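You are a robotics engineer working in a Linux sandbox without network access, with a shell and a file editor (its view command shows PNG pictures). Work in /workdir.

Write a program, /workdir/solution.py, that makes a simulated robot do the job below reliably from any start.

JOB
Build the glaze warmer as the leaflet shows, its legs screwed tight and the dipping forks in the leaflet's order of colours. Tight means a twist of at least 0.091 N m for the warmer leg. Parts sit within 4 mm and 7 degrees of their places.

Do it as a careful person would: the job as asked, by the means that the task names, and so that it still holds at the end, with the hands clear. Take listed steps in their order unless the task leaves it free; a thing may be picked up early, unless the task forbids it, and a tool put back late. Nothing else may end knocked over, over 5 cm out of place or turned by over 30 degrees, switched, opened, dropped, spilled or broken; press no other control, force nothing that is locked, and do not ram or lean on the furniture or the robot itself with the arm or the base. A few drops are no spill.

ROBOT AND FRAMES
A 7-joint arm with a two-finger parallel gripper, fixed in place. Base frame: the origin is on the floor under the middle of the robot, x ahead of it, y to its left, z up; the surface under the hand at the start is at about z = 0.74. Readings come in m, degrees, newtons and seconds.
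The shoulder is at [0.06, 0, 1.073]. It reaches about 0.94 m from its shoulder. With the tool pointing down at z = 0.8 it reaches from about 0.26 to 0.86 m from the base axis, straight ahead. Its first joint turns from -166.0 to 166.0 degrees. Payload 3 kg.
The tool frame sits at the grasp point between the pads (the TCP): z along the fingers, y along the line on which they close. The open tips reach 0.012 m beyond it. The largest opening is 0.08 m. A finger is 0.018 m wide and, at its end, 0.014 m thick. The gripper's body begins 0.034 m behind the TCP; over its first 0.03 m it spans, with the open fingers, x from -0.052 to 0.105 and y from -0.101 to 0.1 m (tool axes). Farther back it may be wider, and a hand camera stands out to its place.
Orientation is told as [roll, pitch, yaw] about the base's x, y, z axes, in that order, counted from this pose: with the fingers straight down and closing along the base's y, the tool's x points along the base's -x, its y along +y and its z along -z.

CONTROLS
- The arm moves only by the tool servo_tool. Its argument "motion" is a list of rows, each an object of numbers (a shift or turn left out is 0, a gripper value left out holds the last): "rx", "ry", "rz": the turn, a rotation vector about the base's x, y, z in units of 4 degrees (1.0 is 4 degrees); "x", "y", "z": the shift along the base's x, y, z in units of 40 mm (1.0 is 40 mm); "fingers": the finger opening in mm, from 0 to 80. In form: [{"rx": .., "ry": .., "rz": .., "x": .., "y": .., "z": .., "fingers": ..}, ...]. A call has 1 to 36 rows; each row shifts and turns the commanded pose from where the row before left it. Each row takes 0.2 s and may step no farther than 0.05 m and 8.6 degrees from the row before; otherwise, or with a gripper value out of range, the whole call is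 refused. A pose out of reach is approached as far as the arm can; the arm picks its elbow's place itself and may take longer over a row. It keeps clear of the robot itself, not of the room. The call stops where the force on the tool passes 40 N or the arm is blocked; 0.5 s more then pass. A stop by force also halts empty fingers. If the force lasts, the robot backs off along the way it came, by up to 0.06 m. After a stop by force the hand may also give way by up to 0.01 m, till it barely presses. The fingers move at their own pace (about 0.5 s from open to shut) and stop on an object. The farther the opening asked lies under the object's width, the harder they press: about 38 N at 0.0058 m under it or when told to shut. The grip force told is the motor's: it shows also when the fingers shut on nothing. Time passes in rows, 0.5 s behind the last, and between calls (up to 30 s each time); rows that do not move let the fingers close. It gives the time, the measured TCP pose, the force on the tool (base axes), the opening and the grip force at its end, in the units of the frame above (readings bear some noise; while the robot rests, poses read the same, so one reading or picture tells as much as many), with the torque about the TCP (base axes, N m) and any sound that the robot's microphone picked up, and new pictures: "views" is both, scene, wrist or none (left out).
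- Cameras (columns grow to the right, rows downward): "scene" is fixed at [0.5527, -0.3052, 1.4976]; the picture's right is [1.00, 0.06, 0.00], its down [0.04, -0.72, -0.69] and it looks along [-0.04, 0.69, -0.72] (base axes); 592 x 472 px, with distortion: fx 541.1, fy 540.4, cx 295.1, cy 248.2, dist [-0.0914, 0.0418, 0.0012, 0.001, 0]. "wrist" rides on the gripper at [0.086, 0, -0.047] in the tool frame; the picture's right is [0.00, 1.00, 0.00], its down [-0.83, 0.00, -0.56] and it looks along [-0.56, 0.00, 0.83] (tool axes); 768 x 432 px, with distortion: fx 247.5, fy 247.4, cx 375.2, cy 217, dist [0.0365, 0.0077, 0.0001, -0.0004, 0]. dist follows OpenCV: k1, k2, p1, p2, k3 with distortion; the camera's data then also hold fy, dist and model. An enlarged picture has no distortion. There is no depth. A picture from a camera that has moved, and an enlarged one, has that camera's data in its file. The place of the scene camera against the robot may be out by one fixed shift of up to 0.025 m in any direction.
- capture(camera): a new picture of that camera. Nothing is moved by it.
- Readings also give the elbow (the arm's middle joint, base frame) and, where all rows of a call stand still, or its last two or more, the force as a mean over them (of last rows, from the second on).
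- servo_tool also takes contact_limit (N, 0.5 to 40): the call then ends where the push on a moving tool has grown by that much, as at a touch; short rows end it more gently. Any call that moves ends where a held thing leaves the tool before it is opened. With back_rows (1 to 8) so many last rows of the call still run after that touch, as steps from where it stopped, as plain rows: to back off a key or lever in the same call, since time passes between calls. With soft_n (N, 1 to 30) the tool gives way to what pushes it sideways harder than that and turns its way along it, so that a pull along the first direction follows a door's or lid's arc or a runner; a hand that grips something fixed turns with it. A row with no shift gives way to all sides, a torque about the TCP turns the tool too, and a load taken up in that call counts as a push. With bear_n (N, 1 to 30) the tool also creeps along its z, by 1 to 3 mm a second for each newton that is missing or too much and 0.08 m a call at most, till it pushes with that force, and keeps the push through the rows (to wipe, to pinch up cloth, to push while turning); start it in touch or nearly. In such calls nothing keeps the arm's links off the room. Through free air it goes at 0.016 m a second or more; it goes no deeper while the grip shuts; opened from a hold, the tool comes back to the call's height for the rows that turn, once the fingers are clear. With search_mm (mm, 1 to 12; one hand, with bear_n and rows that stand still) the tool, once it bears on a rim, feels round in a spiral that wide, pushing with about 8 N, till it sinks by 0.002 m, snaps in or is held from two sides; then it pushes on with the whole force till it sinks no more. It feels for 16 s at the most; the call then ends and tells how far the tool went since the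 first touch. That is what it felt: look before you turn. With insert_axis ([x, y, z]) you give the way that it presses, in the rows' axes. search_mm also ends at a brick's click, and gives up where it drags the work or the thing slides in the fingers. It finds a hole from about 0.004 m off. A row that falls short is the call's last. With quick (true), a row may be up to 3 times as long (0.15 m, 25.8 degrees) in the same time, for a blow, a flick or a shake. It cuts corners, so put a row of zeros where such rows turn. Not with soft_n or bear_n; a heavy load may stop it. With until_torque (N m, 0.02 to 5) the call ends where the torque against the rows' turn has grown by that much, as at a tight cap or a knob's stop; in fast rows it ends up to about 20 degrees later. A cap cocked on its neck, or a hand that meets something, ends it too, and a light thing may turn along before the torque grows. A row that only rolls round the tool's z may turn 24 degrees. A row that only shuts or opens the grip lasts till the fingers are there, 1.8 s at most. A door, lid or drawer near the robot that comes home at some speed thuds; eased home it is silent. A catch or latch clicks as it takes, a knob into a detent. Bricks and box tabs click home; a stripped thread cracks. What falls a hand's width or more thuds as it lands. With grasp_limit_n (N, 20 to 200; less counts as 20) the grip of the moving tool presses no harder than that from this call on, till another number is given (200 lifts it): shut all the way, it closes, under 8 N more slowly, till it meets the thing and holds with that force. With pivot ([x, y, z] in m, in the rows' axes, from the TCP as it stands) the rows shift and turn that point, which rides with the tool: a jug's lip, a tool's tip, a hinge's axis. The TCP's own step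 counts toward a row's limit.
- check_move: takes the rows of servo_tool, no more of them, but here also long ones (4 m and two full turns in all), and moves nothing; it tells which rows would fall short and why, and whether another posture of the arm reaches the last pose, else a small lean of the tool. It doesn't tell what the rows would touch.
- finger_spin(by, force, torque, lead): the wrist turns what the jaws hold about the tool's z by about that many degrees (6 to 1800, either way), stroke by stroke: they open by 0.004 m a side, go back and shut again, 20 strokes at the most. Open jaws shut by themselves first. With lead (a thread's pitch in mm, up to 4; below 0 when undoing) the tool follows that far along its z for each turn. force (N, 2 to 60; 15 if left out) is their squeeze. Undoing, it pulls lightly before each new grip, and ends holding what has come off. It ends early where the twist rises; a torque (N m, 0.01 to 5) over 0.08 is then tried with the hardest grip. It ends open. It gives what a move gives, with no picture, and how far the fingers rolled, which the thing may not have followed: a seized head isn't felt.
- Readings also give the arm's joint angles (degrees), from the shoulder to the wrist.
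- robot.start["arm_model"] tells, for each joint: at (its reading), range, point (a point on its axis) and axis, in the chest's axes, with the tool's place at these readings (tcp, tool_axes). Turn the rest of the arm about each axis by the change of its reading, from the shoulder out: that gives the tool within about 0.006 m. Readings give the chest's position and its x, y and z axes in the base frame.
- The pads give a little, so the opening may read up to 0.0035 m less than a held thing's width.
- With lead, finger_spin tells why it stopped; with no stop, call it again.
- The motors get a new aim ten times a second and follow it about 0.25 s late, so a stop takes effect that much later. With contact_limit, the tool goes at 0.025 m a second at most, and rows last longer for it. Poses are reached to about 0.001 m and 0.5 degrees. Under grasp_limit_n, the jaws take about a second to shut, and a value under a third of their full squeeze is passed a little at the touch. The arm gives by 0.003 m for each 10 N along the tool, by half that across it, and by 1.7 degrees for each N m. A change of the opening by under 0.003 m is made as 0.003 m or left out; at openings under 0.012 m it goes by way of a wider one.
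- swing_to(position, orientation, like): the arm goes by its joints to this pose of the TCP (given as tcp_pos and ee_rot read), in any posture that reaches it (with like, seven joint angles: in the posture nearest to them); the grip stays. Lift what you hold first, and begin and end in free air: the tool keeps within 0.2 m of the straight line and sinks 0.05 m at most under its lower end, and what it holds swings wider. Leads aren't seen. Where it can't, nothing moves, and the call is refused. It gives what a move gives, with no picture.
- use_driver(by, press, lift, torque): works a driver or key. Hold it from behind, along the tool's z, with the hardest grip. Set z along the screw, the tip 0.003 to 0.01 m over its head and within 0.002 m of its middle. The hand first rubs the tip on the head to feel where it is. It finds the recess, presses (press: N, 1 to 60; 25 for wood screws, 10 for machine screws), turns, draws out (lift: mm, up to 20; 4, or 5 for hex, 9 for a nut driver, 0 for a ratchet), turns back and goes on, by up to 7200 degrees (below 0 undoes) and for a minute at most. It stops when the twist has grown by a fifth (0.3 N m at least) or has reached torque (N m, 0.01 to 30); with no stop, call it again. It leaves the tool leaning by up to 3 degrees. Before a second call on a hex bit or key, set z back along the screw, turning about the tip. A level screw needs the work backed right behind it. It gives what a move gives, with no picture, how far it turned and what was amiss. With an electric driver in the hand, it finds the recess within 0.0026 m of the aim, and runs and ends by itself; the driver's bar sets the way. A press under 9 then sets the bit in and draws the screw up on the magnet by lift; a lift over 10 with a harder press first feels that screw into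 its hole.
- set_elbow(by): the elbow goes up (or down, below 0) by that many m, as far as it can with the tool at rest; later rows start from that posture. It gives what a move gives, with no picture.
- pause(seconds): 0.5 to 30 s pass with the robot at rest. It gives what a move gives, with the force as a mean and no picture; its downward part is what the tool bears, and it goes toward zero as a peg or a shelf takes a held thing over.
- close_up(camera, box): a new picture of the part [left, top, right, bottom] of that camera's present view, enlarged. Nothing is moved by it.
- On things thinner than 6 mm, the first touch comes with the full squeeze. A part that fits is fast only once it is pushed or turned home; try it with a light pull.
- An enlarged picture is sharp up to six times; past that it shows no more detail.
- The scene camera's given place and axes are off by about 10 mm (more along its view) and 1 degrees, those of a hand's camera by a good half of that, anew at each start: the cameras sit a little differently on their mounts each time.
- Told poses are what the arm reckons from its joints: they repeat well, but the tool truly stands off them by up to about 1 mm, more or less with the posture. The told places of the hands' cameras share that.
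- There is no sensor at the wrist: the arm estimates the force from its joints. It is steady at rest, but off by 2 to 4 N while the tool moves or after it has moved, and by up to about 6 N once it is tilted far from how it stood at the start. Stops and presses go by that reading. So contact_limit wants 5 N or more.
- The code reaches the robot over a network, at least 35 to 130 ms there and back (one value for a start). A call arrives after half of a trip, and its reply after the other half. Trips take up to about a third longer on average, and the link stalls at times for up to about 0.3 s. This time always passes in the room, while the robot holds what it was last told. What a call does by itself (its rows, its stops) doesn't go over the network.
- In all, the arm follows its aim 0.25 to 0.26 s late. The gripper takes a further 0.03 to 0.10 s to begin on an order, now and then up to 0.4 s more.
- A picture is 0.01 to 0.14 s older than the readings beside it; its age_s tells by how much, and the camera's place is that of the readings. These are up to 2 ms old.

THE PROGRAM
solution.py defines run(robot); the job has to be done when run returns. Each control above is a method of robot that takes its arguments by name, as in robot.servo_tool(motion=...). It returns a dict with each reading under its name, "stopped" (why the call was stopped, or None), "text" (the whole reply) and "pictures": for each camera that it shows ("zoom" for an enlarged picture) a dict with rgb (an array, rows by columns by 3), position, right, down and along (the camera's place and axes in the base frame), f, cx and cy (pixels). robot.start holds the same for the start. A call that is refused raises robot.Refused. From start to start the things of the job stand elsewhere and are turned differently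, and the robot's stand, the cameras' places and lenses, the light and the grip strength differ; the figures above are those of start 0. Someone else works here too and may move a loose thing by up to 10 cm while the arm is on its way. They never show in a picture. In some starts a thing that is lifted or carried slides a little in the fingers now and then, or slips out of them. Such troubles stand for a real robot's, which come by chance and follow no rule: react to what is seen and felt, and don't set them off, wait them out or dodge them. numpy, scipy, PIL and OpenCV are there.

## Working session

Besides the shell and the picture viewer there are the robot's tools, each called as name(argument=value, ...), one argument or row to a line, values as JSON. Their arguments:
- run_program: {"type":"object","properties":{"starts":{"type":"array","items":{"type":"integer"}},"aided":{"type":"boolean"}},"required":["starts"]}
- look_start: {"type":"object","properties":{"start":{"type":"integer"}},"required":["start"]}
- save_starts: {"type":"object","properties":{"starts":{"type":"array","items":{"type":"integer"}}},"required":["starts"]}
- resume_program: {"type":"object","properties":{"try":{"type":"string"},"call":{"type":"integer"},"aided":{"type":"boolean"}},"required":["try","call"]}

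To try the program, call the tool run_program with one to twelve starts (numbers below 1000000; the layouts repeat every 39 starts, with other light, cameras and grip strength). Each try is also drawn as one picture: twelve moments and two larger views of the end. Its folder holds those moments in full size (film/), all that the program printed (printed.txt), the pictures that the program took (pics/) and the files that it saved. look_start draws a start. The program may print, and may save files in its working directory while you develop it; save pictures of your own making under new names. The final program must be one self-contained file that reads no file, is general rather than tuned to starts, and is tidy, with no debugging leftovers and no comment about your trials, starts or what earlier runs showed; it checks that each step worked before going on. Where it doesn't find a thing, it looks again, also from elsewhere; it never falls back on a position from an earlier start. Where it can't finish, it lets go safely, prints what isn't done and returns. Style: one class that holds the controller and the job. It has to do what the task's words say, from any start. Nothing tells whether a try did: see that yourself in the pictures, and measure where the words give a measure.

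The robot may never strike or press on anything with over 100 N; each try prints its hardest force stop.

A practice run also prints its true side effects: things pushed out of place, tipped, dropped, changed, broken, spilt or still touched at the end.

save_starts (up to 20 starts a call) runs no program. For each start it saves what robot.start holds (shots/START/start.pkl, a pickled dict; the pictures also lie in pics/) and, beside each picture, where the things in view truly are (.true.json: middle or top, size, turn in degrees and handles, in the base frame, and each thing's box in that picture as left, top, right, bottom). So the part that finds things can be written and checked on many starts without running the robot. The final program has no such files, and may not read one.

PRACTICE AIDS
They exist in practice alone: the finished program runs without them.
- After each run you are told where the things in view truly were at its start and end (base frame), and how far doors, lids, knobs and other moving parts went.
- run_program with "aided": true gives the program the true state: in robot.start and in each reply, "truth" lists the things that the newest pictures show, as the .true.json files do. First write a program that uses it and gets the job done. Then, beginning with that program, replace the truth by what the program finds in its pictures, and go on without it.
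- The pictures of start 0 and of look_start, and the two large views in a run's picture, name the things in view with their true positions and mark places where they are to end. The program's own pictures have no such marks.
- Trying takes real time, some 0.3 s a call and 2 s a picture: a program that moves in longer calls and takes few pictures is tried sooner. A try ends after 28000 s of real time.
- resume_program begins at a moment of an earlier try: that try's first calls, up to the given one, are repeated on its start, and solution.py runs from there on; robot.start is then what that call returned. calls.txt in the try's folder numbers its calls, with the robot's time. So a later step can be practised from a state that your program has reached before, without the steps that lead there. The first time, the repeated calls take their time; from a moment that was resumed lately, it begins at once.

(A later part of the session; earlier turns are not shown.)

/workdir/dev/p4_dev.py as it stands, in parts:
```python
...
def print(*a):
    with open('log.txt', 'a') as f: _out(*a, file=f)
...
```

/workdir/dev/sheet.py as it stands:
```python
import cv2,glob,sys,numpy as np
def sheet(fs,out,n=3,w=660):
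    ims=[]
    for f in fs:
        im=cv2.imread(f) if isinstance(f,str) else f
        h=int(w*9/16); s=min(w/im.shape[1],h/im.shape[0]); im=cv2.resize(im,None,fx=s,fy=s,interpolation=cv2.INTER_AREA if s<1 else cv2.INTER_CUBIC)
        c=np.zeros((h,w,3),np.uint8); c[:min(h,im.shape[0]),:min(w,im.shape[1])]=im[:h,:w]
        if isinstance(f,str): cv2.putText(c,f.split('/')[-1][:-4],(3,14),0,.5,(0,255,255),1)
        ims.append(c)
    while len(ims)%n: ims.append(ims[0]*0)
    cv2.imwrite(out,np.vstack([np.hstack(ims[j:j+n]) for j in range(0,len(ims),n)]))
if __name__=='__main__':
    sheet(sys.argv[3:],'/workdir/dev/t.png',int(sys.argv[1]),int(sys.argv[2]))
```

```bash
cd /workdir; cat dev/p3_move.py | head -420
```

```text
    # ---- Moving ----

    def note(self, reply):
        """Takes the readings of a reply, and tells why the call was stopped, if it was."""
        self.reply = reply
        self.tool = frame(reply["tcp_pos"], tool_axes(*reply["ee_rot"][::-1]))
        self.opening = reply["gripper_width"]
        if self.held:
            self.held.pose = self.tool @ self.grip
        return reply.get("stopped")

    def follow(self, poses, opening=None, **options):
        """Takes the tool through the poses, one to a row, and tells why it stopped early, if it did."""
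        rows = [row_between(a, b) for a, b in zip([self.tool] + poses, poses)]
        if opening is not None:
            rows[0]["fingers"] = opening / MM
        for first in range(0, len(rows), 36):
            stopped = self.note(self.robot.servo_tool(motion=rows[first:first + 36], **options))
            if self.held and self.opening < max(MM, self.hold.width - 0.006):
                raise RuntimeError(f"the {self.held.name} slipped out of the fingers")
            if stopped:
                return stopped
        return None

    def move(self, *goals, opening=None):
        """Goes through free air, straight from goal to goal."""
        poses = [self.tool]
        for goal in goals:
            if goal is goals[-1] or np.abs(goal - poses[-1]).max() > 0.002:
                poses += path(poses[-1], goal)
        stopped = self.follow(poses[1:], opening)
        if stopped:
            raise RuntimeError(f"the arm was stopped: {stopped}")

    def feel_to(self, goal, force, stride):
        """Goes to the goal in short strides, and tells whether a touch ended that."""
        return bool(self.follow(path(self.tool, goal, stride, eased=False), contact_limit=force))

    def set_fingers(self, opening):
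        self.note(self.robot.servo_tool(motion=[{"fingers": opening / MM}]))

    def obstacles(self, but=None):
        return np.vstack([np.zeros((0, 3))] + [carry(thing.pose, thing.kind.cloud) for thing in self.things
                                               if thing is not but and thing is not self.held])

    def clearance(self, tool, opening, points, load=False):
        """How far the hand stays from the points that it reaches down to (0.03 m at most).

        With load, the held thing counts too, and so does the height over lower points and the board.
        """
        parts = [(tool, np.vstack([HAND, finger_boxes(opening)]))]
        if load and self.held:
            parts.append((tool @ self.grip, self.held.kind.bounds))
        lowest = min(carry(pose, corners(boxes))[:, 2].min() for pose, boxes in parts)
        points = points[(points[:, 2] > lowest - (0.03 if load else 0.5 * MM)) & (apart(points, tool[:3, 3]) < 0.25)]
        room = min(box_distance(boxes, local(pose, points)).min(initial=0.03) for pose, boxes in parts)
        return min(room, lowest - self.board) if load or lowest < self.board + 0.002 else room

    def travel(self, goal, opening=None):
        """Goes to the goal over all that stands in the way."""
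        points, route = self.obstacles(), [self.tool, goal]
        if max(map(stretch, path(*route))) > max(ARM_LENGTH - 0.01, *map(stretch, route)) + MM:
            route = [self.tool, drawn_in(self.tool), drawn_in(goal), goal]
        level = max(self.tool[2, 3], goal[2, 3])
        for a, b in zip(route, route[1:]):
            for pose in [a] + path(a, b, 0.012, eased=False):
                while self.clearance(at_level(pose, level), max(self.opening, opening or 0), points, True) < 0.014:
                    level += 0.005
        route = [at_level(pose, level) for pose in route]
        if opening is not None and route[0][2, 3] > self.tool[2, 3] + MM:
            self.move(route[0])
        self.move(*route, goal, opening=opening)

    def look_at(self, point, distance, yaw=None, pitch=10):
        """Sets the hand camera on the point, as nearly from the given side as the arm can."""
        yaw, points = bearing(point) if yaw is None else yaw, self.obstacles()
        for farther, lean, aside in product((0, 0.05, 0.1), range(0, 50, 10), (0, 20, -20)):
            axes = tool_axes(yaw + aside, pitch - lean)
            tool = frame(point - axes @ (CAMERA_PLACE + (distance + farther) * CAMERA_VIEW), axes)
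            if reachable(tool) and stretch(tool) < ARM_LENGTH - 0.01 and self.clearance(tool, 0.08, points, True) > 0.02:
                return self.travel(tool, None if self.held else 0.08)
        raise RuntimeError("a place to look at is out of reach")

    # ---- Taking stock ----

    @property
    def middle(self):
        return carry(self.base.pose, MM * np.array([55.0, 0, 0]))

    @property
    def outward(self):
        """The heading across the base, away from the robot."""
        return bearing(self.middle) + wrap(2 * (yaw_of(self.base.pose) + 90 - bearing(self.middle))) / 2

    def first_views(self):
        yield self.wide
        yield self.view(self.robot.start["pictures"]["scene"], on_hand=False)
        ahead = bearing(self.tool[:3, 3])
        for aside in (0, 30, -30, 60, -60, 90, -90):
            self.look_at(SHOULDER * [1, 1, 0] + 0.6 * heading(ahead + aside) + WORKTOP * UP, 0.42)
            yield self.capture()

    def find_base(self):
        """Finds the base, and with its help the camera's place on the hand."""
        for view in self.first_views():
            pose = self.spot_base(view, (-0.9, -1), (1, 1), 0.004)
            if pose is None:
                continue
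            self.base.pose = pose
            self.look_at(self.middle, 0.33, self.outward, 15)
            pose = self.spot_base(self.capture(), self.middle - 0.3, self.middle + 0.3, 0.002)
            if pose is None:
                continue
            self.base.pose, self.things, views = pose, [self.base], []
            for distance, aside, pitch in ((0.33, 0, 15), (0.28, 0, 30), (0.3, -80, 10), (0.3, 100, 10), (0.22, 0, -5)):
                self.look_at(self.middle, distance, self.outward + aside, pitch)
                views.append(self.close_up(carry(self.base.pose, self.base.kind.points), 0.02))
            if self.calibrate(views):
                return
            self.things, self.mount = [], np.eye(4)
        raise RuntimeError("the base was not found")

    def read_leaflet(self):
        """Reads the forks' order off the leaflet's plan."""
        for aside, back in ((0, 0), (0.1, 0.04), (-0.1, 0.04), (0.25, 0), (-0.25, 0)):
            place = self.middle + aside * heading(self.outward - 90) - back * heading(self.outward) + 0.24 * UP
            self.travel(frame(place, tool_axes(self.outward, -25)), 0.08)
            view = self.capture()
            red = self.coloured(view.rgb, "red").astype(np.uint8)
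            grey = cv2.blur(self.coloured(view.rgb, "grey").astype(np.float32), (51, 51))
            spots = [centre for centre, area in blobs(cv2.morphologyEx(red, cv2.MORPH_OPEN, np.ones((7, 7))), 80)]
            for centre in sorted(spots, key=lambda centre: -grey[int(centre[1]), int(centre[0])])[:4]:
                plan = self.read_plan(self.enlarge(centre - [80, 40], centre + [80, 40]))
                if plan:
                    self.fork_order = plan[0]
                    self.things.append(self.thing("leaflet", plan[1]))
                    return
        raise RuntimeError("the leaflet could not be read")

    def survey(self):
        """Finds all the parts, and the racks that they stand in."""
        for places, aside in (((-0.28, 0, 0.28), 0), ((0.42, 0.14, -0.14, -0.42), 20), ((-0.35, -0.1, 0.1, 0.35), -30)):
            views = []
            for along in places:
                place = self.middle + along * heading(self.outward - 90) + 0.11 * heading(self.outward)
                self.look_at(place, 0.37, self.outward + aside, 0)
                views.append(self.enlarge((115, 5), (635, 297)))
            for name, count in PARTS.items():
                if len(self.named(name)) < count:
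                    self.things += [self.thing(name, pose)
                                    for pose in self.detect(views, name, count - len(self.named(name)))]
            missing = [name for name, count in PARTS.items() if len(self.named(name)) < count]
            if not missing:
                break
        else:
            raise RuntimeError("not found: " + ", ".join(missing))
        for rack, names in (("leg rack", ["leg"]), ("fork rack", [colour + " fork" for colour in FORK_COLOURS])):
            row = np.array([thing.pose[:3, 3] for name in names for thing in self.named(name)])
            x, y, _ = np.linalg.svd(row - row.mean(0))[2][0]
            pose = frame(row.mean(0), turn(np.degrees(np.arctan2(y, x))))
            self.things.append(self.thing(rack, at_level(pose, self.board)))
        self.things.append(self.thing("plate rest", at_level(self.named("plate")[0].pose, self.board)))
        self.floor = cv2.convexHull(np.float32([point[:2] for thing in self.things if thing.name != "leaflet"
                                                for point in ([thing.pose[:3, 3]] if len(thing.kind.tubes)
                                                              else carry(thing.pose, corners(thing.kind.boxes)))]))

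    def find_again(self, thing):
        """Looks round for a part that is not where it was."""
        last, views = thing.pose[:3, 3].copy(), []
        self.things = [other for other in self.things if other is not thing]
        try:
            for aside, radius in ((0, 0.13), (70, 0.15), (-60, 0.25)):
                self.look_at(last, 0.2 + radius, bearing(last) + aside)
                views.append(self.close_up(last + radius * circle(12)))
                for pose in self.detect(views, thing.name, 1):
                    thing.pose = pose
                    return
            raise RuntimeError(f"the {thing.name} was not found again")
        finally:
            self.things.append(thing)

    # ---- Choosing a grasp ----

    def effort(self, tool, opening, points):
        """How awkward the pose is for the arm; infinite where it can't be taken."""
        room = self.clearance(tool, opening, points) if reachable(tool) else 0.0
        if room < 0.002:
            return np.inf
        aside = abs(angles_of(tool)[0] - bearing(tool[:3, 3]))
        return 30 * max(0.0, 1 - room / 0.014) ** 2 + 300 * max(0.0, stretch(tool) - 0.69) + aside / 45

    def plan(self, thing, seat, leans, ways=grasps):
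        """The hold and the seat's turn that suit both taking the thing and setting it there; or None."""
        points, best, least = self.obstacles(but=thing), None, np.inf
        for lean in sorted({side * lean for lean in leans for side in (-1, 1)}, key=abs):
            if 0.6 * abs(lean) >= least:
                break
            holds = ways(thing.kind, lean)
            taking = np.array([self.effort(thing.pose @ h.reach, jaws(h, 5), points) for h in holds])
            if np.isinf(taking).all():
                continue
            setting = np.array([self.effort(seat @ h.shut, jaws(h, 3), points) for h in holds])
            if thing.kind.round:
                a = taking.argmin()
                alike = [np.allclose(local(h.shut, 0 * UP), local(holds[a].shut, 0 * UP)) for h in holds]
                b = np.where(alike, setting, np.inf).argmin()
            else:
                a = b = (taking + setting).argmin()
            if taking[a] + setting[b] + 0.6 * abs(lean) < least:
                least = taking[a] + setting[b] + 0.6 * abs(lean)
                best = holds[a], holds[b].shut @ np.linalg.inv(holds[a].shut)
        return best

    def free_spot(self, thing):
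        """An empty place on the board near the thing, where the arm can take it straight from above."""
        points, kind = self.obstacles(but=thing), thing.kind
        grid = floor_grid(self.floor[:, 0].min(0), self.floor[:, 0].max(0), 0.01).reshape(-1, 3) + self.board * UP
        points, best, least = points[apart(points, SHOULDER) < 0.95], None, np.inf
        for place in grid[np.argsort(apart(grid, thing.pose[:3, 3]))]:
            pose, way = frame(place, thing.pose[:3, :3]), apart(place, thing.pose[:3, 3])
            if 40 * way > least:
                break
            if apart(place, SHOULDER) > 0.76 or cv2.pointPolygonTest(self.floor, place[:2].tolist(), True) < 0.025:
                continue
            room = box_distance(kind.bounds, local(pose, points * [1, 1, 0] + (self.board + 0.01) * UP)).min()
            if room > 0.012:
                cost = 40 * way + 300 * max(0.0, 0.035 - room) + min(
                    self.effort(pose @ h.reach, jaws(h, 5), points) for h in grasps(kind, 0)[::3])
                if cost < least:
                    best, least = pose, cost
        return best

    # ---- Taking and setting ----

    def take(self, thing, held):
        """Grips the thing and lifts it a little; False if it had to be looked for first."""
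        kind = thing.kind
        for _ in range(4):
            self.travel(at_level(thing.pose @ held.reach, thing.pose[2, 3] + kind.top + 0.04), jaws(held, 5))
            view = self.close_up(carry(thing.pose, kind.cloud))
            pose, share = self.settle([view], thing, thing.pose, 0.008)
            if share < 0.6:
                self.find_again(thing)
                return False
            off, thing.pose = np.abs(carry(pose, kind.points) - carry(thing.pose, kind.points)).max(), pose
            if off < 0.004:
                break
        tool = thing.pose @ held.reach
        self.move(at_level(tool, thing.pose[2, 3] + kind.top + 0.022))
        if self.feel_to(tool, 8, 0.004):
            raise RuntimeError(f"the fingers met something on their way to the {thing.name}")
        self.set_fingers(0)
        if not max(MM, held.width - 0.004) < self.opening < held.width + 0.004:
            raise RuntimeError(f"the fingers missed the {thing.name}")
        self.held, self.hold, self.grip = thing, held, np.linalg.inv(held.shut)
        self.grip[[0, 2], 3] += local(self.tool, tool[:3, 3])[[0, 2]]
        self.follow(path(self.tool, shifted(self.tool, 0.012 * UP), 0.004))
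        return True

    def see_grip(self, view):
        """Measures how the held thing sits in the fingers, and tells which share of its outline fits."""
        thing, pads = self.held, self.tool @ frame(PAD_MIDDLE * UP)
        held = np.linalg.inv(pads) @ thing.pose
        slid = self.best_of([view], thing, [pads @ frame(MM * np.array([x, 0, z]), turn(0, tip)) @ held
                                            for tip in steps(-12, 12, 1.5) for x in steps(-3, 3, 1)
                                            for z in steps(-10, 10, 0.7)], 0.5 * MM)
        spread = (1.5, 1.0, 1.5, 0.3, 0.3 if thing.name == "leg" else 3, 0 if thing.kind.round else 2)
        fits = [self.refine([view], thing, pose, spread, pads) for pose in (thing.pose, slid)]
        thing.pose, share = fits[1] if fits[1][1] > fits[0][1] + 0.02 else fits[0]
        self.grip = np.linalg.inv(self.tool) @ thing.pose
        return share

    def see_support(self, view, support, place):
        """Measures where the thing stands that takes a part at this place, if the view shows enough of it."""
        if self.visible(view, support, support.pose).sum() < 30:
            return support.pose
        pivot, pose = frame(carry(support.pose, place[:3, 3])), support.pose
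        spread = (1.5, 1.5, 0.7, 0.2, 0.2, 0 if support.kind.round else 0.5)
        for _ in range(2):
            pose, share = self.refine([view], support, pose, spread, pivot, windows=(2.5, 1.5, 1.0, 0.7, 0.5))
            if share > 0.7:
                self.shift(support, at_level(frame(pose[:3, 3], turn(yaw_of(pose))), support.pose[2, 3]))
                return pose
            pose = self.settle([view], support, support.pose, 0.005)[0]
        raise RuntimeError(f"the {support.name} is not where it was")

    def shift(self, thing, pose):
        """Notes a thing's new pose, and that of all that sits on it."""
        change, thing.pose = pose @ np.linalg.inv(thing.pose), pose
        for other in self.things:
            if other.seat and other.seat[0] is thing:
                self.shift(other, change @ other.pose)

    def line_up(self, support, place):
        """Brings the held thing over its seat, and gives the tool's pose that seats it."""
        thing, seat = self.held, support.pose @ place
        over = (thing.kind.entry * MM + 0.015) * UP
        self.travel(shifted(seat @ np.linalg.inv(self.grip), over))
        for _ in range(4):
            mouth = seat[:3, 3] + thing.kind.entry * MM * UP + 0.03 * circle(8)
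            view = self.close_up(np.vstack([carry(thing.pose, thing.kind.points), mouth]))
            self.see_grip(view)
            seat = self.see_support(view, support, place) @ place
            goal = frame(seat[:3, 3], turn(yaw_of(seat))) @ np.linalg.inv(self.grip)
            if thing.name == "leg":
                goal = frame(goal[:3, 3], tool_axes(angles_of(goal)[0]))
                goal = shifted(goal, seat[:3, 3] - (goal @ self.grip)[:3, 3])
            askew = np.linalg.norm(angles_of(goal) - angles_of(self.tool))
            if askew < 0.8 and apart(goal[:3, 3], self.tool[:3, 3]) < 0.002:
                break
            self.move(shifted(goal, over))
        return shifted(self.tool, seat[:3, 3] - thing.pose[:3, 3])

    def let_go(self):
        thing, self.held = self.held, None
        self.set_fingers(jaws(self.hold, 3))
        self.move(at_level(self.tool, thing.pose[2, 3] + thing.kind.top + 0.04))

    def insert(self, support, place):
        """Lowers the held thing into its seat."""
        entry = self.held.kind.entry * MM
        for _ in range(4):
            goal = self.line_up(support, place)
            if not self.feel_to(shifted(goal, (entry + 0.003) * UP), 7, 0.004):
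                self.feel_to(shifted(goal, -0.002 * UP), 7, 0.0015)
            if self.tool[2, 3] > goal[2, 3] + 0.002:
                self.follow([self.tool] * 2, bear_n=8, search_mm=3, insert_axis=[0, 0, -1])
            if self.tool[2, 3] < goal[2, 3] + 0.002:
                return
        raise RuntimeError(f"the {self.held.name} did not go into its seat")

    def free_sweep(self, place):
        """The yaw at which to start a stroke with the tool at this place, and the stroke's angle."""
        yaws, points = bearing(place) + np.arange(-70, 171, 10), self.obstacles()
        free = [self.clearance(frame(place, tool_axes(yaw)), 0.026, points) > 0.004 for yaw in yaws]
        sweeps = [(yaws[last], 10 * (last - first)) for last in range(len(yaws))
                  for first in range(max(0, last - 15), last) if all(free[first:last + 1])]
        if not sweeps:
            raise RuntimeError("there is no room to turn the leg")
        return max(sweeps, key=lambda sweep: (sweep[1], -abs(sweep[0] - angles_of(self.tool)[0])))

    def screw_in(self, support, place):
        """Sets the held leg in its hole and screws it tight."""
        seated = support.pose @ place @ np.linalg.inv(self.grip)
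        start, stroke = self.free_sweep(seated[:3, 3])
        goal = self.line_up(support, place @ frame([0, 0, 0], turn(start - angles_of(seated)[0])))
        self.feel_to(shifted(goal, 0.009 * UP), 6, 0.004)
        self.feel_to(goal, 6, 0.001)
        leg, self.held = self.held, None
        for turned in range(0, 1600, stroke):
            if turned:
                self.move(frame(self.tool[:3, 3], tool_axes(start)))
            if self.note(self.robot.finger_spin(by=stroke, force=15, torque=0.135, lead=THREAD_PITCH)):
                break
        self.held = leg

    def bring_near(self, thing):
        """Moves a thing that is too far out or too hemmed in to an open place."""
        spot = self.free_spot(thing)
        plan = spot is not None and (self.plan(thing, spot, (0, 10, 15, 20, 25, 30))
                                     or self.plan(thing, spot, (0, 5, 10, 15, 20, 25, 30), pinches))
        if not plan:
            raise RuntimeError(f"the {thing.name} can't be reached")
        if self.take(thing, plan[0]):
            goal = spot @ plan[1]
            self.travel(shifted(goal @ np.linalg.inv(self.grip), 0.015 * UP))
            self.see_grip(self.close_up(carry(thing.pose, thing.kind.points)))
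            self.move(shifted(goal @ np.linalg.inv(self.grip), 0.012 * UP))
            self.feel_to(shifted(self.tool, -0.02 * UP), 6, 0.002)
            self.let_go()
            thing.pose = at_level(frame(thing.pose[:3, 3], turn(yaw_of(thing.pose))), self.board)

    def fit(self, name, support, x, y, z):
        """Takes a loose part of that name and seats it at x, y, z (mm) of the support."""
        place = frame(MM * np.array([x, y, z], float))
        for _ in range(6):
            thing = min((thing for thing in self.named(name) if not thing.seat),
                        key=lambda thing: apart(thing.pose[:3, 3], self.middle))
            loosed = shifted(place, thing.kind.drop * MM * UP)
            plan = self.plan(thing, support.pose @ loosed, (0,) if name == "leg" else (0, 5, 10, 15))
            if not plan:
                self.bring_near(thing)
            elif self.take(thing, plan[0]):
                (self.screw_in if name == "leg" else self.insert)(support, loosed @ plan[1])
                self.let_go()
                thing.pose, thing.seat = support.pose @ place, (support, place)
                self.confirm(thing)
                return thing
        raise RuntimeError(f"the {name} is not in its place")

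    def confirm(self, thing):
        view = self.close_up(carry(thing.pose, thing.kind.cloud))
        return self.refine([view], thing, thing.pose, (2, 2, 2, 2, 2, 0 if thing.kind.round else 3), windows=(3, 2, 1.2, 0.7, 0.5))

    def build(self):
        self.find_base()
        self.read_leaflet()
        self.survey()
        for x, y in LEG_HOLES:
            self.fit("leg", self.base, x, y, -6)
        holder = self.fit("holder", self.base, 0, 0, -RECESS)
        self.fit("tealight", holder, 0, 0, HOLDER_FLOOR)
        self.fit("screen", holder, 0, 0, RECESS)
        plate = self.fit("plate", self.base, 0, 0, PLATE_TOP)
        for x, y in CUP_HOLES:
            self.fit("cup", self.base, x, y, -RECESS)
        pot = self.fit("pot", plate, 0, 0, -14)
        self.fit("lid", pot, 0, 0, 44)
        for colour, (x, y) in zip(self.fork_order, FORK_HOLES):
            self.fit(colour + " fork", plate, x, y, -55)
        self.move(at_level(self.tool, self.board + 0.26))


def run(robot):
    GlazeWarmer(robot).build()
```

```bash
cd /workdir; cat dev/p3_move.py | tail -n +421; cat dev/p4_dev.py; cat dev/mk.sh dev/lg.sh dev/ed.py dev/snap.py
```

```text
# ==== development hooks ====
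import time as _time, os as _os, pickle as _pickle, traceback as _tb
np.set_printoptions(suppress=True, precision=2, linewidth=200)
_T0 = _time.time()
_out = print
def print(*a):
    with open('log.txt', 'a') as f: _out(*a, file=f)
def _p(pose): return f"{np.round(pose[:3,3]*1000,1)} yaw {yaw_of(pose):.1f} lean {lean_of(pose):.1f}"
class _Spy:
    def __init__(s, robot): s.r = robot; s.start = robot.start; s.Refused = robot.Refused; s.n = 0; s.pics = 0
    def __getattr__(s, name):
        f = getattr(s.r, name)
        def call(**kw):
            r = f(**kw); s.n += 1; s.pics += name in ('capture', 'close_up')
            k = {a: b for a, b in kw.items() if a != 'motion'}
            if 'tcp_pos' in r:
                print(f"   #{s.n} t{r['clock']:.0f} {name} {len(kw.get('motion', []))} {k} -> {np.array(r['tcp_pos'])*1000} {r['ee_rot']} F{r['force']} T{r['torque']} w{r['gripper_width']*1000:.1f}" + (f" STOP {r['stopped']}" if r['stopped'] else ''))
                if name != 'servo_tool' or 'search_mm' in kw or 'sound' in r['text'].lower():
                    print('      TEXT', ' | '.join(l for l in r['text'].splitlines() if not l.startswith(('clock','tcp_pos','ee_rot','force:','torque:','gripper_w','finger_force','joint','elbow','chest','truth'))))
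            else: print(f"   #{s.n} {name} {k}")
            return r
        return call
def _hook(name, before=None, after=None):
    f = getattr(GlazeWarmer, name)
    def g(self, *a, **k):
        if before:
            t = before(self, *a, **k)
            if t: print(t)
        r = f(self, *a, **k)
        if after: print(after(self, r, *a, **k))
        return r
    setattr(GlazeWarmer, name, g)
def _draw(self, view, pairs, tag):
    im = view.rgb[..., ::-1].copy()
    for thing, pose in pairs:
        pts = outline(thing.kind, pose, view.pose[:3, 3])[0][self.visible(view, thing, pose)]
        for u in project(view, pts): cv2.circle(im, (int(u[0]*16), int(u[1]*16)), 16, (0, 255, 0), -1, cv2.LINE_AA, 4)
    cv2.imwrite(f"o{self.robot.n:03d}_{tag}.jpg", im)
_SN = []
def _snap(s, tag, thing):
    ix = lambda t: next((i for i, o in enumerate(s.things) if o is t), None)
    _SN.append(dict(tag=tag, call=s.robot.n, pic=s.robot.pics, mount=s.mount, slate=s.slate, tool=s.tool, opening=s.opening, thing=ix(thing), held=ix(s.held), grip=s.grip, hold=s.hold,
                    things=[(t.name, t.pose.copy(), t.seat and (ix(t.seat[0]), t.seat[1])) for t in s.things], floor=getattr(s, 'floor', None)))
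    _pickle.dump(_SN, open('snaps.pkl', 'wb'))
def _sup(s, r, view, support, place):
    _draw(s, view, [(s.held, s.held.pose), (support, r)], s.held.name.replace(' ', '_'))
    return f"  support {support.name} n {s.visible(view, support, r).sum()} share {s.refine([view], support, r, (.1,.1,.1,0,0,0), windows=(.5,))[1]:.2f} shift {(carry(r, place[:3,3])-carry(s._old, place[:3,3]))*1000} dyaw {wrap(yaw_of(r)-yaw_of(s._old)):.2f}; held-seat {(s.held.pose[:3,3]-carry(r, place[:3,3]))*1000} lean {lean_of(s.held.pose):.2f}"
_hook('calibrate', after=lambda s, r, v: f"CAL {r} mount {s.mount[:3,3]*1000} {Rotation.from_matrix(s.mount[:3,:3]).as_rotvec(degrees=True)} base {_p(s.base.pose)} slate {s.slate}")
_hook('read_leaflet', after=lambda s, r: f"ORDER {s.fork_order} {_p(s.named('leaflet')[0].pose)}")
_hook('survey', after=lambda s, r: 'SURVEY ' + '; '.join(f"{t.name} {np.round(t.pose[:2,3]*1000)}" for t in s.things))
_hook('fit', before=lambda s, n, *a: f"FIT {n} real {_time.time()-_T0:.0f}s")
_hook('plan', after=lambda s, r, t, seat, *l: f"  plan {t.name} " + (f"pick {angles_of(t.pose@r[0].reach)} put {angles_of(seat@r[1]@r[0].shut)} w {r[0].width}" if r else 'None'))
_hook('take', before=lambda s, t, g: f"  take {t.name} at {_p(t.pose)}", after=lambda s, r, t, g: f"  took {r}" + (f" grip {s.grip[:3,3]*1000}" if r else ''))
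_hook('find_again', before=lambda s, t: f"!!find_again {t.name} from {_p(t.pose)}", after=lambda s, r, t: f"!!found {_p(t.pose)}")
_hook('bring_near', before=lambda s, t: f"!!bring_near {t.name} from {_p(t.pose)}")
_hook('see_grip', before=lambda s, v: _snap(s, 'grip', s.held), after=lambda s, r, v: f"  grip share {r:.2f} {s.grip[:3,3]*1000} axis {np.degrees(s.grip[:2,2])}")
_hook('see_support', before=lambda s, v, sup, pl: setattr(s, '_old', sup.pose) or '', after=_sup)
_hook('line_up', after=lambda s, r, *a: f"  goal {r[:3,3]*1000}")
_hook('confirm', before=lambda s, t: _snap(s, 'confirm', t), after=lambda s, r, t: f"  CONFIRM {t.name} share {r[1]:.2f} off {(r[0][:3,3]-t.pose[:3,3])*1000} lean {lean_of(r[0]):.1f} dyaw {wrap(yaw_of(r[0])-yaw_of(t.pose)):.1f}")
_settle = GlazeWarmer.settle
def _s(self, views, thing, pose, within, depths=(0,)):
    if any(thing is t for t in self.things) and thing.name != 'base': _snap(self, 'settle', thing)
    r = _settle(self, views, thing, pose, within, depths)
    if any(thing is t for t in self.things) and thing.name != 'base': print(f"  settle {thing.name} share {r[1]:.2f} shift {(r[0][:3,3]-pose[:3,3])*1000}")
    return r
GlazeWarmer.settle = _s
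_run = run
def run(robot):
    try: _run(_Spy(robot))
    except Exception as e: print(_tb.format_exc()[-1500:]); _out('EXC', repr(e)); robot.capture(camera='wrist'); robot.capture(camera='scene')
    print(f"END real {_time.time()-_T0:.0f}s" + '\n.' * 0)
#!/bin/bash
cd /workdir/dev; cat p1_head.py p2_see.py p3_move.py > final.py; if [ "$1" = final ]; then cp final.py ../solution.py; else cat final.py p4_dev.py $1 > ../solution.py; fi; python3 -c "exec(open('/workdir/solution.py').read())" && wc -l ../solution.py
#!/bin/bash
# lg.sh dir [from-pattern] : condensed log
grep -v '^   #.*close_up' /workdir/runs/$1/log.txt | sed -n "/${2:-FIT leg}/,\$p" | grep -v '#.* {} ->.*w[0-9.]*$' | grep -v "TEXT mean force.*strokes: 1$" | sed 's/STOP stopped in row \([0-9]*\): the force on the tool changed.*/TOUCH\1/; s/ T\[[^]]*\]//; s/servo_tool/sv/; s/contact_limit/cl/; s/  */ /g' | grep -v 'finger_spin.*w[0-9.]*$' | cut -c1-${3:-200}
import re
class F:
    def __init__(s,p): s.p='/workdir/dev/'+p; s.s=open(s.p).read()
    def __enter__(s): return s
    def __exit__(s,t,*a):
        if t is None: open(s.p,'w').write(s.s)
    def rep(s,a,b,n=1):
        assert s.s.count(a)>=1 and (n==0 or s.s.count(a)==n),(s.s.count(a),a)
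        s.s=s.s.replace(a,b)
    def method(s,name,new):
        m=re.search(r'    def '+name+r'\(.*?(?=\n    def |\n    @|\n    # ----|\n\n\ndef |\Z)',s.s,re.S); assert m,name
        s.s=s.s[:m.start()]+(new.strip('\n')+'\n' if new.strip() else '')+s.s[m.end()+(0 if new.strip() else 1):]
    def func(s,name,new):
        m=re.search(r'^def '+name+r'\(.*?(?=\n\n\n|\Z)',s.s,re.S|re.M); assert m,name
        s.s=s.s[:m.start()]+new.strip('\n')+s.s[m.end():]
import sys,pickle,glob,time
exec(open('/workdir/dev/final.py').read())
from vis0 import loadpic
from sheet import sheet
from truth import truth
np.set_printoptions(suppress=True,precision=2,linewidth=200)
def snaps(run): return pickle.load(open(f'/workdir/runs/{run}/snaps.pkl','rb'))
def pics(run): return sorted(glob.glob(f'/workdir/runs/{run}/pics/*.png'),key=lambda f:int(f.split('/')[-1].split('_')[0]))[2:]
def load(run,s):
    st=int(run.split('start')[1]); g=GlazeWarmer(SimpleNamespace(start=pickle.load(open(f'/workdir/shots/{st%39}/start.pkl','rb'))))
    g.mount,g.slate,g.tool,g.opening,g.grip,g.hold,g.floor=(s[k] for k in('mount','slate','tool','opening','grip','hold','floor'))
    g.things=[g.thing(n,p) for n,p,_ in s['things']]
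    for t,(_,_,seat) in zip(g.things,s['things']): t.seat=seat and (g.things[seat[0]],seat[1])
    g.base=g.things[0]; g.held=None if s['held'] is None else g.things[s['held']]
    return g,g.view(loadpic(pics(run)[s['pic']-1])),(None if s['thing'] is None else g.things[s['thing']])
def drawn(g,v,pairs,every=False):
    im=v.rgb[...,::-1].copy()
    for t,p in pairs:
        P=outline(t.kind,p,v.pose[:3,3])[0]
        for u in project(v,P if every else P[g.visible(v,t,p)]): cv2.circle(im,(int(u[0]*16),int(u[1]*16)),16,(0,255,0),-1,cv2.LINE_AA,4)
    return im
```

```bash
cd /workdir; tail -n 32 runs/016_start5/log.txt | cut -c1-260; echo ------; tail -n 24 runs/016_start9/log.txt | cut -c1-260; ls runs/016_start5 runs/016_start5/pics | head -60
```

```text
Traceback (most recent call last):
  File "solution.py", line 1211, in run
    try: _run(_Spy(robot))
         ~~~~^^^^^^^^^^^^^
  File "solution.py", line 1140, in run
    GlazeWarmer(robot).build()
    ~~~~~~~~~~~~~~~~~~~~~~~~^^
  File "solution.py", line 1125, in build
    self.fit("leg", self.base, x, y, -6)
    ~~~~~~~~^^^^^^^^^^^^^^^^^^^^^^^^^^^^
  File "solution.py", line 1171, in g
    r = f(self, *a, **k)
  File "solution.py", line 1109, in fit
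    (self.screw_in if name == "leg" else self.insert)(support, loosed @ plan[1])
    ~~~~~~~~~~~~~~~~~~~~~~~~~~~~~~~~~~~~~~~~~~~~~~~~~^^^^^^^^^^^^^^^^^^^^^^^^^^^
  File "solution.py", line 1071, in screw_in
    goal = self.line_up(support, place @ frame([0, 0, 0], turn(start - angles_of(seated)[0])))
  File "solution.py", line 1171, in g
    r = f(self, *a, **k)
  File "solution.py", line 1023, in line_up
    self.travel(shifted(seat @ np.linalg.inv(self.grip), over))
    ~~~~~~~~~~~^^^^^^^^^^^^^^^^^^^^^^^^^^^^^^^^^^^^^^^^^^^^^^^^
  File "solution.py", line 797, in travel
    self.move(*route, goal, opening=opening)
    ~~~~~~~~~^^^^^^^^^^^^^^^^^^^^^^^^^^^^^^^
  File "solution.py", line 756, in move
    stopped = self.follow(poses[1:], opening)
  File "solution.py", line 745, in follow
    raise RuntimeError(f"the {self.held.name} slipped out of the fingers")
RuntimeError: the leg slipped out of the fingers

END real 212s
------
    self.fit("leg", self.base, x, y, -6)
    ~~~~~~~~^^^^^^^^^^^^^^^^^^^^^^^^^^^^
  File "solution.py", line 1171, in g
    r = f(self, *a, **k)
  File "solution.py", line 1109, in fit
    (self.screw_in if name == "leg" else self.insert)(support, loosed @ plan[1])
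    ~~~~~~~~~~~~~~~~~~~~~~~~~~~~~~~~~~~~~~~~~~~~~~~~~^^^^^^^^^^^^^^^^^^^^^^^^^^^
  File "solution.py", line 1071, in screw_in
    goal = self.line_up(support, place @ frame([0, 0, 0], turn(start - angles_of(seated)[0])))
  File "solution.py", line 1171, in g
    r = f(self, *a, **k)
  File "solution.py", line 1023, in line_up
    self.travel(shifted(seat @ np.linalg.inv(self.grip), over))
    ~~~~~~~~~~~^^^^^^^^^^^^^^^^^^^^^^^^^^^^^^^^^^^^^^^^^^^^^^^^
  File "solution.py", line 797, in travel
    self.move(*route, goal, opening=opening)
    ~~~~~~~~~^^^^^^^^^^^^^^^^^^^^^^^^^^^^^^^
  File "solution.py", line 756, in move
    stopped = self.follow(poses[1:], opening)
  File "solution.py", line 745, in follow
    raise RuntimeError(f"the {self.held.name} slipped out of the fingers")
RuntimeError: the leg slipped out of the fingers

END real 158s
runs/016_start5:
calls.txt
film
film.png
log.txt
o034_leg.jpg
pics
printed.txt
snaps.pkl
solution.py

runs/016_start5/pics:
000_scene.json
000_scene.png
000_wrist.json
000_wrist.png
002_wrist.json
002_wrist.png
004_zoom.json
004_zoom.png
007_zoom.json
007_zoom.png
011_zoom.json
011_zoom.png
015_zoom.json
015_zoom.png
018_zoom.json
018_zoom.png
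022_wrist.json
022_wrist.png
023_zoom.json
023_zoom.png
024_zoom.json
024_zoom.png
027_zoom.json
027_zoom.png
030_zoom.json
030_zoom.png
032_zoom.json
032_zoom.png
035_zoom.json
035_zoom.png
042_zoom.json
042_zoom.png
074_zoom.json
074_zoom.png
076_zoom.json
076_zoom.png
083_wrist.json
083_wrist.png
084_scene.json
084_scene.png
```

```bash
cd /workdir; grep -B14 '^Traceback' runs/016_start5/log.txt | cut -c1-300; echo ------; grep -B14 '^Traceback' runs/016_start9/log.txt | cut -c1-300; tail -5 runs/016_start5/calls.txt | cut -c1-400; cat runs/016_start5/printed.txt; cd runs; python3 ../dev/sheet.py 2 768 016_start5/pics/083_wrist.png 016_start5/pics/084_scene.png $(ls 016_start9/pics/*wrist.png | tail -1) $(ls 016_start9/pics/*scene.png | tail -1)
```

```text
   #54 close_up {'camera': 'wrist', 'box': [265, 161, 477, 280]}
  CONFIRM leg share 1.00 off [-0.07  0.45 -0.53] lean 0.2 dyaw 0.0
FIT leg real 205s
  plan leg pick [100.   0.   0.] put [51.37  0.    0.  ] w 0.016
  take leg at [280.2 581.2 759.5] yaw 0.0 lean 0.0
   #55 t198 servo_tool 7 {} -> [280.3 581.8 876.4] [-0.2, 0.2, 99.9] F[0.0, -0.8, -0.2] T[0.07, 0.15, -0.01] w26.1
   #56 close_up {'camera': 'wrist', 'box': [266, 162, 482, 283]}
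  settle leg share 1.00 shift [-0.47  0.22  0.6 ]
   #57 t199 servo_tool 1 {} -> [280.5 580.6 859.4] [0.3, -0.2, 99.9] F[0.6, -0.1, -0.6] T[0.07, 0.05, -0.07] w26.1
   #58 t202 servo_tool 10 {'contact_limit': 8} -> [278.8 582.5 822.4] [-0.1, -0.3, 99.9] F[-0.3, 0.3, -0.7] T[-0.06, -0.22, 0.2] w26.1
   #59 t203 servo_tool 1 {} -> [278.8 582.8 822.7] [-0.3, 0.1, 99.9] F[-0.1, 0.9, -1.1] T[0.03, -0.16, 0.23] w15.2
   #60 t205 servo_tool 4 {} -> [278.8 582.1 834.5] [-0.2, 0.2, 99.9] F[1.1, 0.5, -3.5] T[0.06, 0.09, 0.02] w15.2
  took True grip [ 1.48 -0.   62.61]
   #61 t207 servo_tool 9 {} -> [415.8 498.7 843.3] [0.1, -0.2, 134.5] F[-2.8, 2.8, 0.4] T[-0.13, -0.32, -0.11] w5.1
Traceback (most recent call last):
------
   #26 close_up {'camera': 'wrist', 'box': [115, 5, 635, 297]}
SURVEY base [510. 377.]; leaflet [670. 683.]; blue fork [653. 210.]; green fork [590. 277.]; yellow fork [684. 177.]; pink fork [621. 243.]; leg [282. 602.]; leg [251. 635.]; leg [313. 569.]; leg [220. 668.]; pot [841. 367.]; cup [733. 261.]; cup [674. 326.]; screen [308. 684.]; lid [589. 584.]; hol
FIT leg real 145s
  plan leg pick [90.  0.  0.] put [44.68  0.    0.  ] w 0.016
  take leg at [313.2 569.3 758.6] yaw 0.0 lean 0.0
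   #27 t68 servo_tool 22 {} -> [313.6 569.4 876. ] [-0.1, 0.3, 90.0] F[0.7, -0.2, 0.4] T[-0.02, 0.09, 0.12] w25.7
   #28 close_up {'camera': 'wrist', 'box': [266, 163, 470, 278]}
  settle leg share 0.98 shift [-0.53  0.43  0.51]
   #29 t69 servo_tool 1 {} -> [312.5 569.3 857.7] [0.2, -0.1, 90.0] F[0.3, 0.4, 1.9] T[-0.07, 0.05, 0.16] w25.7
   #30 t71 servo_tool 10 {'contact_limit': 8} -> [312.6 570.2 821.2] [0.2, -0.2, 90.0] F[-1.1, -1.4, 1.0] T[0.01, -0.08, 0.15] w25.7
   #31 t72 servo_tool 1 {} -> [312.5 570.2 821.3] [-0.1, 0.2, 90.0] F[-1.3, -1.6, 2.0] T[0.06, -0.08, 0.14] w15.0
   #32 t74 servo_tool 4 {} -> [312.5 569.8 832.9] [-0.2, 0.2, 90.0] F[-1.5, -1.1, -3.4] T[0.16, -0.12, 0.03] w15.0
  took True grip [ 0.5 -0.  62.2]
   #33 t78 servo_tool 18 {} -> [570.4 376.6 842.9] [-0.2, -0.3, 166.2] F[-1.5, 0.8, -3.1] T[-0.07, -0.05, 0.14] w4.9
Traceback (most recent call last):
59 203.1 s servo_tool
60 204.6 s servo_tool
61 207.2 s servo_tool
62 207.3 s capture
63 207.4 s capture
EXC RuntimeError('the leg slipped out of the fingers')
```

View /workdir/dev/t.png

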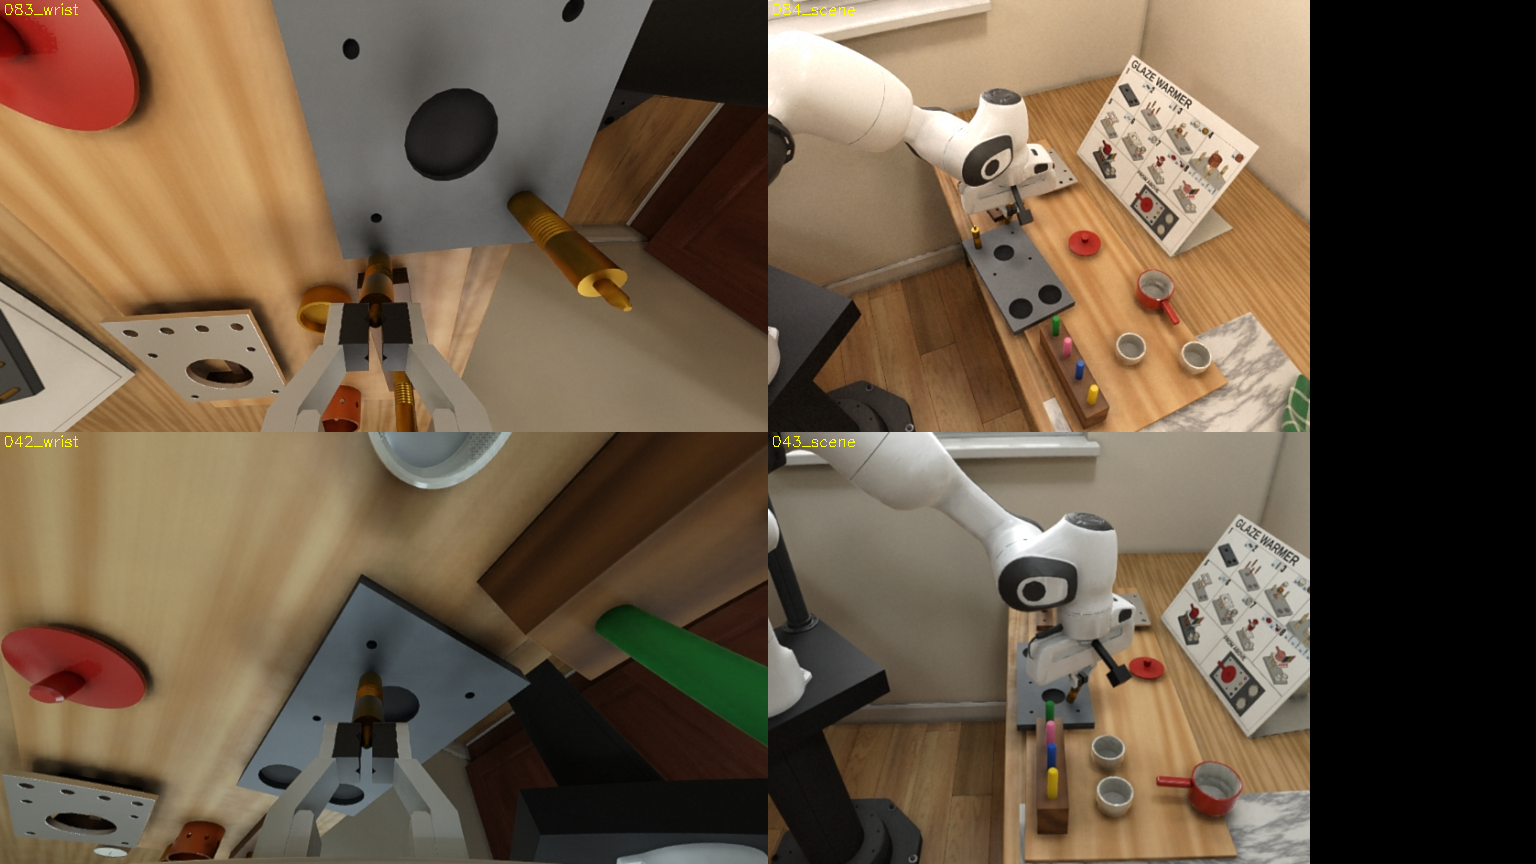

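```bash
cd /workdir/runs; cat > ../dev/slides.py <<'E'
import re,sys,glob,numpy as np
for d in sorted(glob.glob('/workdir/runs/'+sys.argv[1]+'*')):
    try: L=open(d+'/log.txt').read().splitlines()
    except: continue
    took=None;name=None;out=[]
    for l in L:
        m=re.match(r'\s+take (.*) at',l)
        if m: name=m[1]
        m=re.match(r'\s+took True grip \[(.*)\]',l)
        if m: took=np.array(m[1].split(),float)
        m=re.match(r'\s+grip share ([\d.]+) \[(.*?)\] axis \[(.*?)\]',l)
        if m and took is not None:
            g=np.array(m[2].split(),float); dd=g-took
            if np.abs(dd).max()>float(sys.argv[2]) or float(m[1])<.7: out.append(f"{name} d{np.round(dd,1)} sh{m[1]} ax[{m[3]}]")
            took=g
        if l.startswith('!!find'): out.append(l)
    print(d.split('/')[-1],'; '.join(out))
E
python3 ../dev/slides.py 01 3.5; ls; ls 016_start5/film
```

```text
010_start0 
012_start0 
013_start0 
013_start9 
014_start0 
014_start1 
014_start2 
014_start3 
015_start0 
015_start4 plate d[0.3 0.2 0.2] sh0.54 ax[ 0.45 -0.44]; plate d[ 0.1 -0.3 -0.2] sh0.50 ax[ 0.72 -0.59]
015_start6 green fork d[-1.6  0.9 -0.4] sh0.69 ax[0.45 0.01]; yellow fork d[-3.7  1.   1. ] sh0.76 ax[ 0.75 -0.16]; yellow fork d[ 3.6  0.1 -1.9] sh0.95 ax[-1.37  0.08]
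016_start10 
016_start11 pot d[-1.5  0.1 -1.9] sh0.67 ax[-0.23  0.57]; blue fork d[-15.8   1.2   4.2] sh0.79 ax[9.83 0.03]; blue fork d[15.8 -0.1 -4.5] sh0.95 ax[-1.57  0.  ]; green fork d[ 4.8 -0.5 -2.6] sh0.98 ax[-1.03  0.03]
016_start12 cup d[ 4.   0.2 -0.5] sh0.75 ax[4.27 0.07]; pink fork d[-5.8  0.1  1.7] sh0.80 ax[2.45 0.25]; pink fork d[ 5.9  0.  -2.8] sh1.00 ax[-0.99  0.41]
016_start13 !!find_again tealight from [320.8 573.4 748.3] yaw 0.0 lean 0.0
016_start14 tealight d[-2.1 -1.1  4.9] sh0.98 ax[0.3  0.16]; pot d[ 1.1 -0.3 -0.4] sh0.67 ax[-0.69 -0.2 ]
016_start29 yellow fork d[-3.8  1.1  0.2] sh0.80 ax[ 2.03 -0.26]; yellow fork d[ 4.1 -0.2 -1.4] sh1.00 ax[-1.21  0.25]
016_start37 leg d[-1.5  1.8 -0.1] sh0.67 ax[-0.01 -0.49]; screen d[-4.6  0.6  3.1] sh0.57 ax[1.02 0.28]; screen d[ 1.2 -0.  -0.9] sh0.64 ax[0.69 0.79]; pot d[-3.6 -0.5  6. ] sh0.66 ax[1.46 0.37]; blue fork d[ 8.8  1.7 -3.4] sh0.76 ax[-8.27 -0.14]; blue fork d[-8.9 -0.2  2.2] sh0.83 ax[-0.8   0.26]; green fork d[0.4 2.1 1. ] sh0.65 ax[-1.39 -0.04]; green fork d[ 0.8 -0.3 -4. ] sh0.87 ax[-0.94  0.3 ]; yellow fork d[-5.7  2.4  1.9] sh0.70 ax[ 1.49 -0.2 ]; yellow fork d[ 6.8  0.7 -4.2] sh0.96 ax[-0.97  0.28]
016_start4 holder d[0.6 0.  3.8] sh0.99 ax[-0.04  0.  ]
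016_start5 
016_start7 
016_start8 cup d[ 3.7 -0.6 -0.7] sh0.80 ax[8.43 0.05]; green fork d[17.7 -0.6 -7.2] sh0.48 ax[-8.3  -0.23]; green fork d[-17.1  -0.7   2.1] sh0.79 ax[4.14 0.06]; yellow fork d[-2.7 -2.1  1.1] sh0.68 ax[0.54 0.05]
016_start9 
002_start1
004_start0
005_start0
006_start0
007_start0
008_start0
008_start1
008_start24
008_start3
008_start7
008_start9
009_start0
010_start0
011_start0
012_start0
013_start0
013_start9
014_start0
014_start1
014_start2
014_start3
015_start0
015_start4
015_start6
016_start10
016_start11
016_start12
016_start13
016_start14
016_start29
016_start37
016_start4
016_start5
016_start7
016_start8
016_start9
00_0s.png
01_12s.png
02_26s.png
03_40s.png
04_72s.png
05_86s.png
06_108s.png
07_123s.png
08_146s.png
09_175s.png
10_205s.png
11_207s.png
```

```bash
cd /workdir; cp solution.py dev/sol_keep.py; cat > solution.py <<'E'
import numpy as np
def run(robot):
    def show(r):
        legs=[t for t in r.get('truth',[]) if 'leg' in t.get('name','') and 'rack' not in t.get('name','')]
        p=np.array(r['tcp_pos'])
        t=min(legs,key=lambda t:np.linalg.norm(np.array(t.get('middle',t.get('top')))[:2]-p[:2])) if legs else None
        print(r['clock'],r['tcp_pos'],r['gripper_width'],r['finger_force'],r['force'],r['stopped'],t and (t['name'],t.get('middle'),t.get('top')), [l for l in r['text'].splitlines() if 'sound' in l.lower()])
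    for i in range(10):
        show(robot.servo_tool(motion=[{'z':0.15}],views='wrist'))
E
```

```text
(no output)
```

resume_program(
  try="016_start9",
  call=32,
  aided=true,
)

```text
start 9: the program crashed; ended at 75 s after 1 calls; force stops 0; side effects: warmer leg3 is still touched; picture: runs/017_start9/film.png
truly, at the start (base frame, m): warmer base middle [0.472, 0.415, 0.758], turned 135.0 degrees; candle holder middle [0.257, 0.753, 0.759], turned -45.0 degrees; tealight middle [0.32, 0.803, 0.758], turned 130.0 degrees; wind screen middle [0.308, 0.684, 0.766], turned -12.0 degrees; top plate middle [0.421, 0.739, 0.766], turned -47.0 degrees; glaze pot middle [0.822, 0.351, 0.775], turned 36.0 degrees; glaze pot lid middle [0.59, 0.583, 0.765], turned 140.0 degrees; dip cup middle [0.675, 0.326, 0.767], turned -47.0 degrees; dip cup middle [0.734, 0.261, 0.767], turned -47.0 degrees; blue dipping fork middle [0.653, 0.208, 0.811], turned -47.0 degrees; green dipping fork middle [0.591, 0.274, 0.811], turned -47.0 degrees; yellow dipping fork middle [0.684, 0.176, 0.811], turned -47.0 degrees; pink dipping fork middle [0.622, 0.241, 0.811], turned -47.0 degrees; warmer leg middle [0.221, 0.667, 0.798], turned -47.0 degrees; warmer leg middle [0.252, 0.634, 0.798], turned -47.0 degrees; warmer leg middle [0.283, 0.601, 0.798], turned -47.0 degrees
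truly, at the end (base frame, m): warmer base middle [0.472, 0.415, 0.758], turned 135.0 degrees; candle holder middle [0.257, 0.753, 0.759], turned -45.0 degrees; tealight middle [0.32, 0.803, 0.758], turned 130.0 degrees; wind screen middle [0.308, 0.684, 0.766], turned -12.0 degrees; top plate middle [0.421, 0.739, 0.766], turned -47.0 degrees; glaze pot middle [0.822, 0.351, 0.775], turned 36.0 degrees; glaze pot lid middle [0.59, 0.583, 0.765], turned 140.0 degrees; dip cup middle [0.675, 0.326, 0.767], turned -47.0 degrees; dip cup middle [0.734, 0.261, 0.767], turned -47.0 degrees; blue dipping fork middle [0.653, 0.208, 0.811], turned -47.0 degrees; green dipping fork middle [0.591, 0.274, 0.811], turned -47.0 degrees; yellow dipping fork middle [0.684, 0.176, 0.811], turned -47.0 degrees; pink dipping fork middle [0.622, 0.241, 0.811], turned -47.0 degrees; warmer leg middle [0.221, 0.667, 0.798], turned -47.0 degrees; warmer leg middle [0.252, 0.634, 0.798], turned -47.0 degrees; warmer leg middle [0.283, 0.601, 0.798], turned -47.0 degrees
Traceback (most recent call last):
  File "solution.py", line 9, in run
    show(robot.servo_tool(motion=[{'z':0.15}],views='wrist'))
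    ~~~~^^^^^^^^^^^^^^^^^^^^^^^^^^^^^^^^^^^^^^^^^^^^^^^^^^^^^
  File "solution.py", line 6, in show
    t=min(legs,key=lambda t:np.linalg.norm(np.array(t.get('middle',t.get('top')))[:2]-p[:2])) if legs else None
      ~~~^^^^^^^^^^^^^^^^^^^^^^^^^^^^^^^^^^^^^^^^^^^^^^^^^^^^^^^^^^^^^^^^^^^^^^^^^^^^^^^^^^^^
  File "solution.py", line 6, in <lambda>
    t=min(legs,key=lambda t:np.linalg.norm(np.array(t.get('middle',t.get('top')))[:2]-p[:2])) if legs else None
                                           ~~~~~~~~~~~~~~~~~~~~~~~~~~~~~~~~~~~~~~^^^^
IndexError: too many indices for array: array is 0-dimensional, but 1 were indexed
```

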